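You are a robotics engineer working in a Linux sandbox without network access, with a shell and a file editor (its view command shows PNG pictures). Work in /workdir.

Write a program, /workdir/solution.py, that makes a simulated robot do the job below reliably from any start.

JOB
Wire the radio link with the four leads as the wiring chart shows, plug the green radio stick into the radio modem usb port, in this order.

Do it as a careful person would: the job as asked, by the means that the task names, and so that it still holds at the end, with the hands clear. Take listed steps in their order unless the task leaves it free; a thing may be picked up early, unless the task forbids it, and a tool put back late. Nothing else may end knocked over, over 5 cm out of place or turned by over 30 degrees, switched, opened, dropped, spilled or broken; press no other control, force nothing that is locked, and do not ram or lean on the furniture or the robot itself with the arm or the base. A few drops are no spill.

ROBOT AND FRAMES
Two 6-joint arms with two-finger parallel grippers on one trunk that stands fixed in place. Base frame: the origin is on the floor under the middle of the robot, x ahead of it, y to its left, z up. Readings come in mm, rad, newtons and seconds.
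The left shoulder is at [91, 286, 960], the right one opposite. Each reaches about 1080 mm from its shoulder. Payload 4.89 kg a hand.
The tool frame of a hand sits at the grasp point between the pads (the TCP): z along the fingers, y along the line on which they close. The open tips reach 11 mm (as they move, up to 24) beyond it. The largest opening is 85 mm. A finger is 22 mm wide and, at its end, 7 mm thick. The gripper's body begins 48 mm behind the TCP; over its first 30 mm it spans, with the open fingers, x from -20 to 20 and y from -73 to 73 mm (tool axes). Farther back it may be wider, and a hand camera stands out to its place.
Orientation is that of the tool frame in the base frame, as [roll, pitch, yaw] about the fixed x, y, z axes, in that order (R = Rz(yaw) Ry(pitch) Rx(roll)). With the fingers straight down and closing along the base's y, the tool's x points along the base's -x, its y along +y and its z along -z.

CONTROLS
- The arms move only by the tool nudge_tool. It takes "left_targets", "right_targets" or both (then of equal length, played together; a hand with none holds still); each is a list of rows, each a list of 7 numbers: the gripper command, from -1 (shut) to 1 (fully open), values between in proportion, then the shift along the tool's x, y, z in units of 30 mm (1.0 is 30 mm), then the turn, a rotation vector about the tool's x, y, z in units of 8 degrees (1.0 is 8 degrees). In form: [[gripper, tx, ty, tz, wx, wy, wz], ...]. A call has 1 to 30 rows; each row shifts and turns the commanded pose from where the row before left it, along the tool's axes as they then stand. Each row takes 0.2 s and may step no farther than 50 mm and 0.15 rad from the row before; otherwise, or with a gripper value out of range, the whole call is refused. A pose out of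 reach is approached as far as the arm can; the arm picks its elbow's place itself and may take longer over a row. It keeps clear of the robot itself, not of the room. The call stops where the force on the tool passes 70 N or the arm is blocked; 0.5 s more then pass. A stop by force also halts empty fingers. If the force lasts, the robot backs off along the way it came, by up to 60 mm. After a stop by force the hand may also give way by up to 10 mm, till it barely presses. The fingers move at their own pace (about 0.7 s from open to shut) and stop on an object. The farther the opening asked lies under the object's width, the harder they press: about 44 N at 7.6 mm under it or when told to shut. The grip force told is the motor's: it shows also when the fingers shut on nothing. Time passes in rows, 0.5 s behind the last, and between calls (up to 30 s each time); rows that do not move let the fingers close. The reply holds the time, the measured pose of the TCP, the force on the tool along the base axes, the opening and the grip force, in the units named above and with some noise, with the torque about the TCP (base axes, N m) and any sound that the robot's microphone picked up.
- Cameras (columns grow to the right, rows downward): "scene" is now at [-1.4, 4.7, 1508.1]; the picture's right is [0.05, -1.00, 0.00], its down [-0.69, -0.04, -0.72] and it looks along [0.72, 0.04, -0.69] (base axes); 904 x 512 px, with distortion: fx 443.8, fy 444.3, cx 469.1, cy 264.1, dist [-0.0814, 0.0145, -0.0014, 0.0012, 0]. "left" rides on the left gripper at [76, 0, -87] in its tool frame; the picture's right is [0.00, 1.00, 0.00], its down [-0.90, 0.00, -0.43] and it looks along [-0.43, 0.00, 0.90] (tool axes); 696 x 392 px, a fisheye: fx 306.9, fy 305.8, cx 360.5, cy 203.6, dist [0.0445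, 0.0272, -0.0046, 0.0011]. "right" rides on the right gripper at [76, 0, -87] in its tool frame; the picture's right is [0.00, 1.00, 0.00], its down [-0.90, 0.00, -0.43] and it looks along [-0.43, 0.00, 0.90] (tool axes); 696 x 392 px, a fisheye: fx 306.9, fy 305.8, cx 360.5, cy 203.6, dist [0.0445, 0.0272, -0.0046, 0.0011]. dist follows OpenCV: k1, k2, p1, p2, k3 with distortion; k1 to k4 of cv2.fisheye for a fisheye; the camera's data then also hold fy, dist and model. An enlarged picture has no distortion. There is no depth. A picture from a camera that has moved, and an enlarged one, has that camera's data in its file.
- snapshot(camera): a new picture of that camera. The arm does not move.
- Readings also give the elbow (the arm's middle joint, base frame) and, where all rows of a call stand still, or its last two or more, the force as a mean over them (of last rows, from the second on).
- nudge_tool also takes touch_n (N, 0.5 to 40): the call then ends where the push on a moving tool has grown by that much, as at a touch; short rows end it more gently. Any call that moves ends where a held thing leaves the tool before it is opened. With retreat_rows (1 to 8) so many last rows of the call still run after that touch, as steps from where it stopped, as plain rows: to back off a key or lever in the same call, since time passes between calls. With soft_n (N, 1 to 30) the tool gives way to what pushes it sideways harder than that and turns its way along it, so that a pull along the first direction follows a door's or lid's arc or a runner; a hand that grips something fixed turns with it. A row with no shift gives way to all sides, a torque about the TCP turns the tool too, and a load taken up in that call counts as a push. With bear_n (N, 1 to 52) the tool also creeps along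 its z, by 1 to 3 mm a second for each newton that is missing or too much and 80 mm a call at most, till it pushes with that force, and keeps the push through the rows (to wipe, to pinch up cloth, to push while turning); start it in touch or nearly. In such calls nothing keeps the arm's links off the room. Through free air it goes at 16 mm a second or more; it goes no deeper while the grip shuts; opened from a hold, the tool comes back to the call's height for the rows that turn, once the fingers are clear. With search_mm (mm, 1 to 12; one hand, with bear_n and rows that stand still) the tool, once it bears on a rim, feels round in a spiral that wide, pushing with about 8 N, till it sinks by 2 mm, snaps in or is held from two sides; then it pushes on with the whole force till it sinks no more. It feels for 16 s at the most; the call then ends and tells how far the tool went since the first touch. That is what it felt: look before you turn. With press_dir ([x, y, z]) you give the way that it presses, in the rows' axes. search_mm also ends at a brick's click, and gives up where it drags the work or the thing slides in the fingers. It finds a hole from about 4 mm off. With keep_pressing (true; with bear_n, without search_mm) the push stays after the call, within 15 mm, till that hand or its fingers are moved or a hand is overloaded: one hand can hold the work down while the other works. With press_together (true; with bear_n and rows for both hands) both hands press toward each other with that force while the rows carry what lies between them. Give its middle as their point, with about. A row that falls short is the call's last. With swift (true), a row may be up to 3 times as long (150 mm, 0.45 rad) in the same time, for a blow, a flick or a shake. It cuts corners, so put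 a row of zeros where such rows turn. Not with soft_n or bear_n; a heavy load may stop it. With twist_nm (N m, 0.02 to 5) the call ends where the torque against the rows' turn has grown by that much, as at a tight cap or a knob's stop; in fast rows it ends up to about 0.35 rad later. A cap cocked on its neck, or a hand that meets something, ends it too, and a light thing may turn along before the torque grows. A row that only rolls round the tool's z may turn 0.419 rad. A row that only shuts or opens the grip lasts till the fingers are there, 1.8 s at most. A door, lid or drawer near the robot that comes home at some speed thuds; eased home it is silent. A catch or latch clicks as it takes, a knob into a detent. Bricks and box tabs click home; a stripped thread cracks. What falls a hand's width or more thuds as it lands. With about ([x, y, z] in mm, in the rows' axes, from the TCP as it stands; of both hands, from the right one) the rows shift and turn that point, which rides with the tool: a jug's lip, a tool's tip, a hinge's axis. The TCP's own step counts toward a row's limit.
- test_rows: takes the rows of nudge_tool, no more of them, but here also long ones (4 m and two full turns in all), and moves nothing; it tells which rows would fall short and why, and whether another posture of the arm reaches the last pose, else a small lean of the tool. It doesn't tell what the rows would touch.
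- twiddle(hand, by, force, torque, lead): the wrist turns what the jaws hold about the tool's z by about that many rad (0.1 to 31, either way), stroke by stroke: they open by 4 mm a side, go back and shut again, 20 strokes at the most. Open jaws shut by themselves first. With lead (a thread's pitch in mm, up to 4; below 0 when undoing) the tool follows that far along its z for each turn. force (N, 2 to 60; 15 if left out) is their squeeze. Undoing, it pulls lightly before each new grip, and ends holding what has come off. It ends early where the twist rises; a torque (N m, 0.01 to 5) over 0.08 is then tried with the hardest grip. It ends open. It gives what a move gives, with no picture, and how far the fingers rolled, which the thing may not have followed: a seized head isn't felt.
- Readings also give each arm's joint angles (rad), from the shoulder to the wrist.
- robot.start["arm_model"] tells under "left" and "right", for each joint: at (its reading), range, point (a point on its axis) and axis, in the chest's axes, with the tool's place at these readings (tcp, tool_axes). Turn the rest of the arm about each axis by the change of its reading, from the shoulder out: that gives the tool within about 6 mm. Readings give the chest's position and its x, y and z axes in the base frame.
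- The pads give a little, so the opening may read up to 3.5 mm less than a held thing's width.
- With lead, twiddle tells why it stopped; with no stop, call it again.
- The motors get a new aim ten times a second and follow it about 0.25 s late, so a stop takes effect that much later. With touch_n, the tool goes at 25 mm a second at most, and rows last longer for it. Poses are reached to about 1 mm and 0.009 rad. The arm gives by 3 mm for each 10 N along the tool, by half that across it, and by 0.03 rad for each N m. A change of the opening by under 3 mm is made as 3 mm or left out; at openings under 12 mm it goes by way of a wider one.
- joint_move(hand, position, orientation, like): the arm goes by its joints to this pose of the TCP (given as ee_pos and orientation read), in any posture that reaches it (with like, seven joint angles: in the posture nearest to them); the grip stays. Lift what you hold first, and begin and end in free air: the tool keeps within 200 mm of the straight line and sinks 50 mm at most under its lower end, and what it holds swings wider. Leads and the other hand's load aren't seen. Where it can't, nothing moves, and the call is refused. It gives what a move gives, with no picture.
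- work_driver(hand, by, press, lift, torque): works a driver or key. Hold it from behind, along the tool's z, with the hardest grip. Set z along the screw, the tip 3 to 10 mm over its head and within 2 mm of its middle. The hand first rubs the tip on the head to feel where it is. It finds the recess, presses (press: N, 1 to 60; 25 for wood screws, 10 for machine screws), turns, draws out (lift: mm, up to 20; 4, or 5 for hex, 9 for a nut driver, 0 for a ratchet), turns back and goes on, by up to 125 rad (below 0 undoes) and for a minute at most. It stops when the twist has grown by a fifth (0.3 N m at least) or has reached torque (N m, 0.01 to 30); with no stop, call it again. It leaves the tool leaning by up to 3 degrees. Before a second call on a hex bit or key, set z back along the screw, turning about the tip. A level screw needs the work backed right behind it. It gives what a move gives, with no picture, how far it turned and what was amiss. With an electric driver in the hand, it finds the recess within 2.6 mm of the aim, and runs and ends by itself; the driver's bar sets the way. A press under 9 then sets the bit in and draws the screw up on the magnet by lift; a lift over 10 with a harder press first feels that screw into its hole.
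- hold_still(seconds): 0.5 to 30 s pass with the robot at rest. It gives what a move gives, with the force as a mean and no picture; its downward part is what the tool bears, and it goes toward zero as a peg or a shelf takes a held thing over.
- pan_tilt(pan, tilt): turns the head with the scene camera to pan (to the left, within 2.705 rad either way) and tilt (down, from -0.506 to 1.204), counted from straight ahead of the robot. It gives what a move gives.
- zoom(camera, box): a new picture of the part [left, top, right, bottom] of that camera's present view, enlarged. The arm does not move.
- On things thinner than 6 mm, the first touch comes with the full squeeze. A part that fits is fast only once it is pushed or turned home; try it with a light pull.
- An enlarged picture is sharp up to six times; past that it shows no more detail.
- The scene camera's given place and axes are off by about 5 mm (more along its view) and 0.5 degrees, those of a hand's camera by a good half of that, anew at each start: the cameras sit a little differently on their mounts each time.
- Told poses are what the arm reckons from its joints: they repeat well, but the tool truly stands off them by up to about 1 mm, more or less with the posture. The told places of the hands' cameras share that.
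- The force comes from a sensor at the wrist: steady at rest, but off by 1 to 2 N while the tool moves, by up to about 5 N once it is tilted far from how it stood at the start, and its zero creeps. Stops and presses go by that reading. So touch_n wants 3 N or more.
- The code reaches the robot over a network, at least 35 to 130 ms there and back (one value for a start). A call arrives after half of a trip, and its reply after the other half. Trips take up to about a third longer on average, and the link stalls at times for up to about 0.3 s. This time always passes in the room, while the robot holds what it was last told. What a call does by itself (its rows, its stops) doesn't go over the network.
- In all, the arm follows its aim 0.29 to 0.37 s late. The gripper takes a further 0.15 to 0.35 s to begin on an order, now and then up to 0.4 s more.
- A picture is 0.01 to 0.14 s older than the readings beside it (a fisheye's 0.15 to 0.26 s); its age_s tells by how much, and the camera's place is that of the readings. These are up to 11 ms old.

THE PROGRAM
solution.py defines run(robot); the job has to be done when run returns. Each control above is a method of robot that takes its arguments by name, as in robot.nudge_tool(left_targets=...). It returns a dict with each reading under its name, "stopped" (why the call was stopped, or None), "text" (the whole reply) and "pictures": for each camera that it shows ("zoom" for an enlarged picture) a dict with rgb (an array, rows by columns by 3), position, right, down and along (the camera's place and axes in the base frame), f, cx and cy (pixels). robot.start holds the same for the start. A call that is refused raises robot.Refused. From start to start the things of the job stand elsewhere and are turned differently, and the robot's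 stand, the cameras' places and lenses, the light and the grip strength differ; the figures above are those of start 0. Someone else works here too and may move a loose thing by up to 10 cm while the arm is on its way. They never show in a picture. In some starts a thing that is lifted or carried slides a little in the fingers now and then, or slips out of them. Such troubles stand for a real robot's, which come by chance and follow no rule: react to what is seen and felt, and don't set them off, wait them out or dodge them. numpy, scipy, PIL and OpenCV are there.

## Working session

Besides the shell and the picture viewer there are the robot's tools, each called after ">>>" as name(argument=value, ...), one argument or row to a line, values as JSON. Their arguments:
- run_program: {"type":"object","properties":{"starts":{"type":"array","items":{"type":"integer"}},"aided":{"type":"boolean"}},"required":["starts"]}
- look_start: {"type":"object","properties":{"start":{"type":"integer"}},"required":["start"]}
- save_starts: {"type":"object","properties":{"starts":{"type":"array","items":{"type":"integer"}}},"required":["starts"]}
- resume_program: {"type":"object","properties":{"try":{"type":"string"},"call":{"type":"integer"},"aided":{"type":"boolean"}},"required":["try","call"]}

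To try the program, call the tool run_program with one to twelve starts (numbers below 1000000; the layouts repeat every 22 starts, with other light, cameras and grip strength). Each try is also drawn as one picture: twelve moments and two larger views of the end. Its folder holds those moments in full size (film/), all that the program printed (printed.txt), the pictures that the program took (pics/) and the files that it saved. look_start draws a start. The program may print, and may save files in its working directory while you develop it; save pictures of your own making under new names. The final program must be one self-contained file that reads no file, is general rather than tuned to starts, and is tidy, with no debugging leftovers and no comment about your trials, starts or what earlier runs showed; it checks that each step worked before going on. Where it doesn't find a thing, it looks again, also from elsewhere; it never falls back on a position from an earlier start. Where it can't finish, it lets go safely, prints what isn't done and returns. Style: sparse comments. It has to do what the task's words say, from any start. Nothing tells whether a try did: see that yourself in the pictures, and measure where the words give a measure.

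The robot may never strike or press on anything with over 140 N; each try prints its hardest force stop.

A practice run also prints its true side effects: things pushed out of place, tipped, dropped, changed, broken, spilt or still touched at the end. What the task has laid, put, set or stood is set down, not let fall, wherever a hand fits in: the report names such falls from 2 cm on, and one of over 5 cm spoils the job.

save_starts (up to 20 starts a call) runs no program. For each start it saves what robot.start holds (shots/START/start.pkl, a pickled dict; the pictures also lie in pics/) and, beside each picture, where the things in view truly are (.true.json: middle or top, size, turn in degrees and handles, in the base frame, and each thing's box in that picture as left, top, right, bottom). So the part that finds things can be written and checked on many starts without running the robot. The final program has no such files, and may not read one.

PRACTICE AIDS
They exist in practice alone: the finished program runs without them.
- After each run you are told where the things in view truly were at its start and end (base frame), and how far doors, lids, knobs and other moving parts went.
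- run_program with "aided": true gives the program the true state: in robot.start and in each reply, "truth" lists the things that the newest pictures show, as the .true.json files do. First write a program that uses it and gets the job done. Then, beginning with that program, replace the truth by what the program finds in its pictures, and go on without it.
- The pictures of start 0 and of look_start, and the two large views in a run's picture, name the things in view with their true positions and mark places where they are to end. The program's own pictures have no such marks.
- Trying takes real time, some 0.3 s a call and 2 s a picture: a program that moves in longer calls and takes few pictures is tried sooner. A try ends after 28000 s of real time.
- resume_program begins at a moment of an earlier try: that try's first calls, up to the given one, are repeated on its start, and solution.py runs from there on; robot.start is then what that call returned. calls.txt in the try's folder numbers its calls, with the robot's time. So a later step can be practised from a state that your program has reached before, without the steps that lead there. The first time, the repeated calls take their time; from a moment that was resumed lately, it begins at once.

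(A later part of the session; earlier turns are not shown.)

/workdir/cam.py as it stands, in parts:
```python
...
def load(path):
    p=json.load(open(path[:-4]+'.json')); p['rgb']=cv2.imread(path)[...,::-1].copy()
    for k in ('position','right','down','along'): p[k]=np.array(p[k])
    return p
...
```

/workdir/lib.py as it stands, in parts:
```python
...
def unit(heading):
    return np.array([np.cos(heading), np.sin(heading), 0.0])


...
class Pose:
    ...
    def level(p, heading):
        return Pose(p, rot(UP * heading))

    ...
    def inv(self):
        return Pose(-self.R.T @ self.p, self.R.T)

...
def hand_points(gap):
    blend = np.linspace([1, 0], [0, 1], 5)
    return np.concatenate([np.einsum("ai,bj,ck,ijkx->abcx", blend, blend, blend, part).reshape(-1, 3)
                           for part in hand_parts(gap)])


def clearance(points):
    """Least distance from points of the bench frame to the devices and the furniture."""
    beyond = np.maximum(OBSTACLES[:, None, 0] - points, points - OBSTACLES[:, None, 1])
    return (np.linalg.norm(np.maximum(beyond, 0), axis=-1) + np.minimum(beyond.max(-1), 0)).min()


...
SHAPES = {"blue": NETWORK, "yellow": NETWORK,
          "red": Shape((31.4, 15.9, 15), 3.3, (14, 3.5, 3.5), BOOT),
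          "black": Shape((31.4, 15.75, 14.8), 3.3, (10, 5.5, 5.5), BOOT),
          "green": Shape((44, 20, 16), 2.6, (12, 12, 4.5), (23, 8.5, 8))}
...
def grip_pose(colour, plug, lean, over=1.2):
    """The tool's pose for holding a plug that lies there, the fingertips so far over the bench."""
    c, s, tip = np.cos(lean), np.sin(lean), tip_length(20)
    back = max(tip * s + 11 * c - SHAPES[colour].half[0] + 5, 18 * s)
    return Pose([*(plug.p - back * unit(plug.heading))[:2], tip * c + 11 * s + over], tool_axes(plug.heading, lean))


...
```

View /workdir/v/a.png

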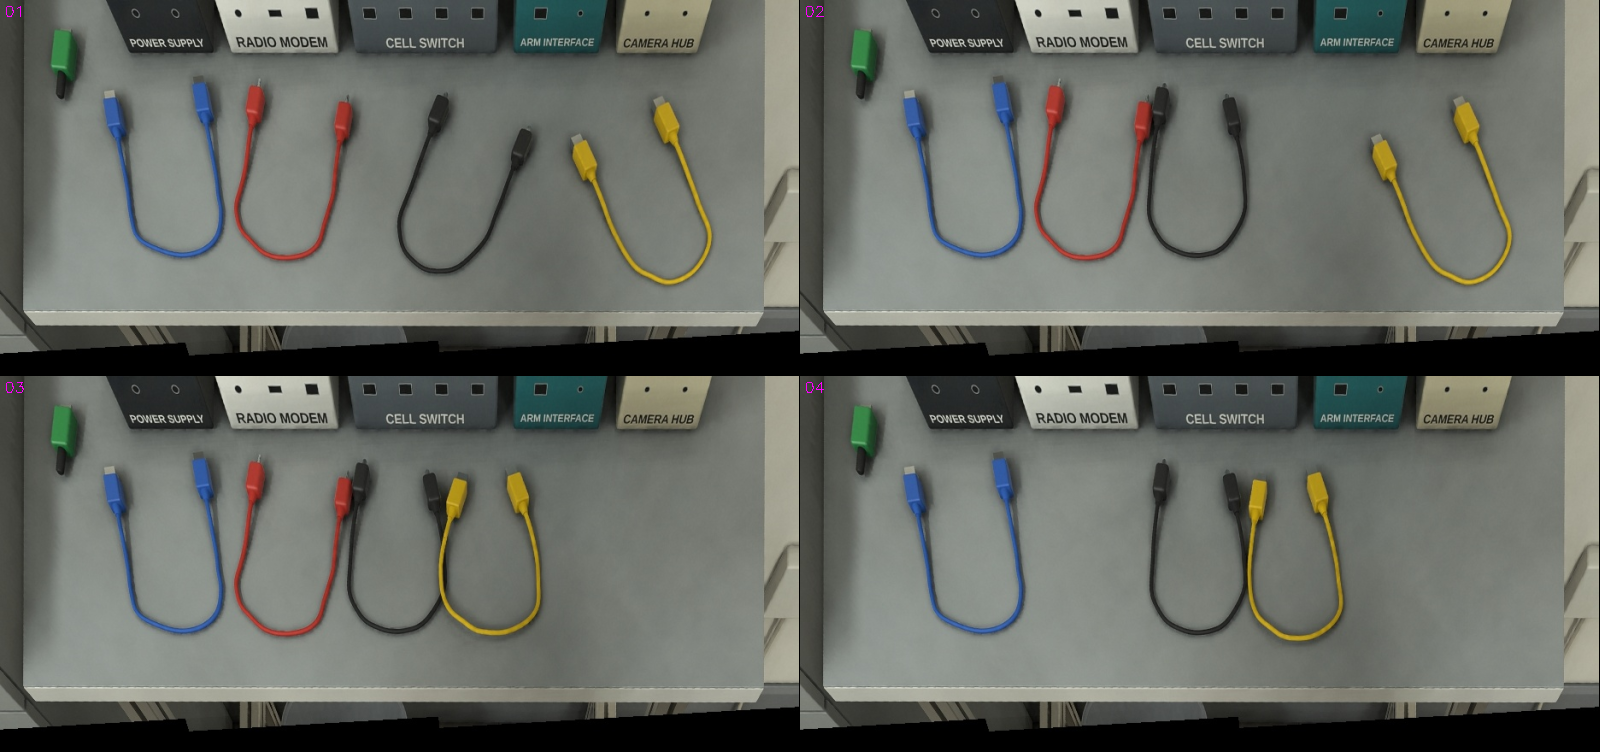

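View /workdir/v/b.png

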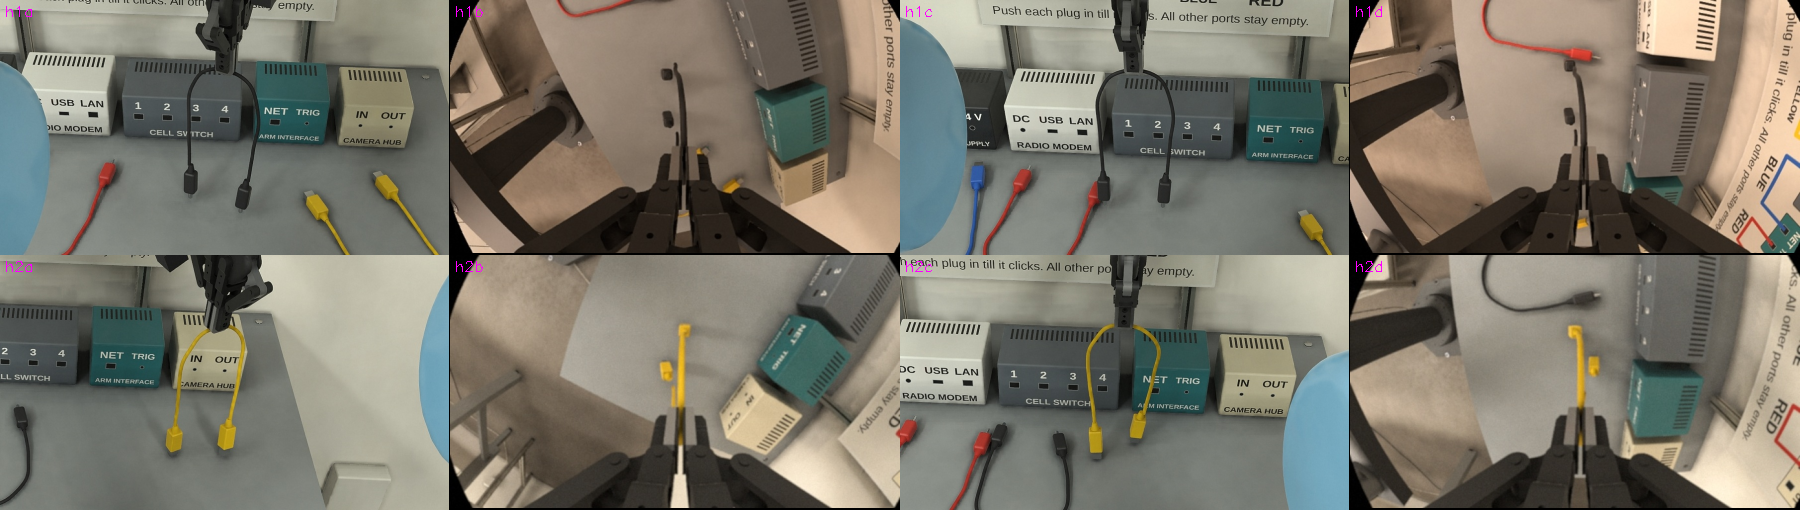

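```bash
cd /workdir
python3 - <<'E'
import os; os.environ['OFFLINE']='0'
from lib import *
import pickle,json,glob
B=pickle.load(open('benches.pkl','rb'))
for k in range(22):
    b=Pose.level(B[k][0],B[k][1]); got=None
    if abs(B[k][1])>0.5: b=Pose.level([633.3,74.7,740],-np.pi/4)
    else: b=Pose.level([895,50 if B[k][0][1]>25 else 0,740],0)
    for f in glob.glob(f'shots/{k}/pics/*.true.json'):
        for t in json.load(open(f))['things']:
            if 'stick' in t['name'] and 'yaw' in t and not t['name'].startswith('goal'):
                h=np.radians(t['yaw']+90); sh=SHAPES['green']
                got=b.inv()*Pose.level(np.array(t['centre'])-unit(h)*(sh.tip+sh.end)/2,h)
    if got is None: print(k,None); continue
    o=[]
    for lean in (0,8,16,24,32,40):
        g=grip_pose('green',got,np.radians(lean))
        o.append([round(clearance(g(hand_points(w)))) for w in (30,38)])
    print(k,got.p[:2].round(),round(np.degrees(got.heading)),o)
E
```

```text
0 [108. 488.] 22 [[2, 2], [6, 6], [11, 11], [2, 2], [-6, -6], [-13, -13]]
1 [130. 451.] 2 [[-2, -2], [12, 12], [3, 3], [-1, -1], [-9, -9], [-16, -16]]
2 [ 17. 461.] -17 [[-8, -8], [-4, -5], [0, 1], [7, 4], [11, 10], [10, 10]]
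3 [-14. 490.] 15 [[-2, -2], [1, 1], [4, 4], [7, 7], [10, 10], [13, 13]]
4 [ 28. 486.] 19 [[4, 4], [7, 6], [3, 2], [0, -1], [-2, -2], [-2, -2]]
5 [110. 478.] 17 [[11, 11], [15, 15], [6, 5], [-3, -3], [-10, -10], [-13, -13]]
6 [-13. 491.] 9 [[-2, -2], [0, 0], [1, 1], [3, 3], [5, 5], [7, 7]]
7 [-14. 481.] -6 [[8, 8], [6, 6], [5, 5], [3, 3], [2, 2], [1, 1]]
8 [-31. 479.] -27 [[13, 13], [7, 7], [1, 1], [-5, -5], [-10, -10], [-14, -14]]
9 None
10 [138. 409.] -17 [[-7, -7], [6, 6], [-1, -1], [-8, -8], [-15, -15], [-18, -19]]
11 [ 43. 464.] -7 [[-6, -8], [-5, -6], [-4, -5], [-3, -4], [-2, -4], [-1, -3]]
12 [-27. 488.] -6 [[1, 1], [-1, -1], [-2, -2], [-4, -4], [-5, -5], [-6, -6]]
13 [137. 446.] -12 [[2, 2], [11, 11], [1, 1], [-6, -5], [-11, -11], [-16, -16]]
14 [-22. 426.] -15 [[6, 6], [12, 13], [14, 15], [14, 15], [14, 15], [14, 16]]
15 [ 48. 436.] -14 [[-25, -29], [-23, -26], [-22, -25], [-20, -24], [-19, -23], [-17, -19]]
16 [ 22. 448.] -4 [[-17, -19], [-16, -17], [-15, -15], [-10, -14], [-8, -9], [-4, -6]]
17 [ -1. 459.] 12 [[-8, -8], [-7, -7], [-4, -7], [-1, -3], [1, 0], [6, 5]]
18 None
19 [ 15. 479.] 13 [[4, 3], [1, 2], [0, 1], [0, 0], [3, 3], [5, 3]]
20 None
21 [ -9. 438.] 17 [[-19, -19], [-13, -13], [-7, -7], [-1, -3], [0, -2], [2, -2]]
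```

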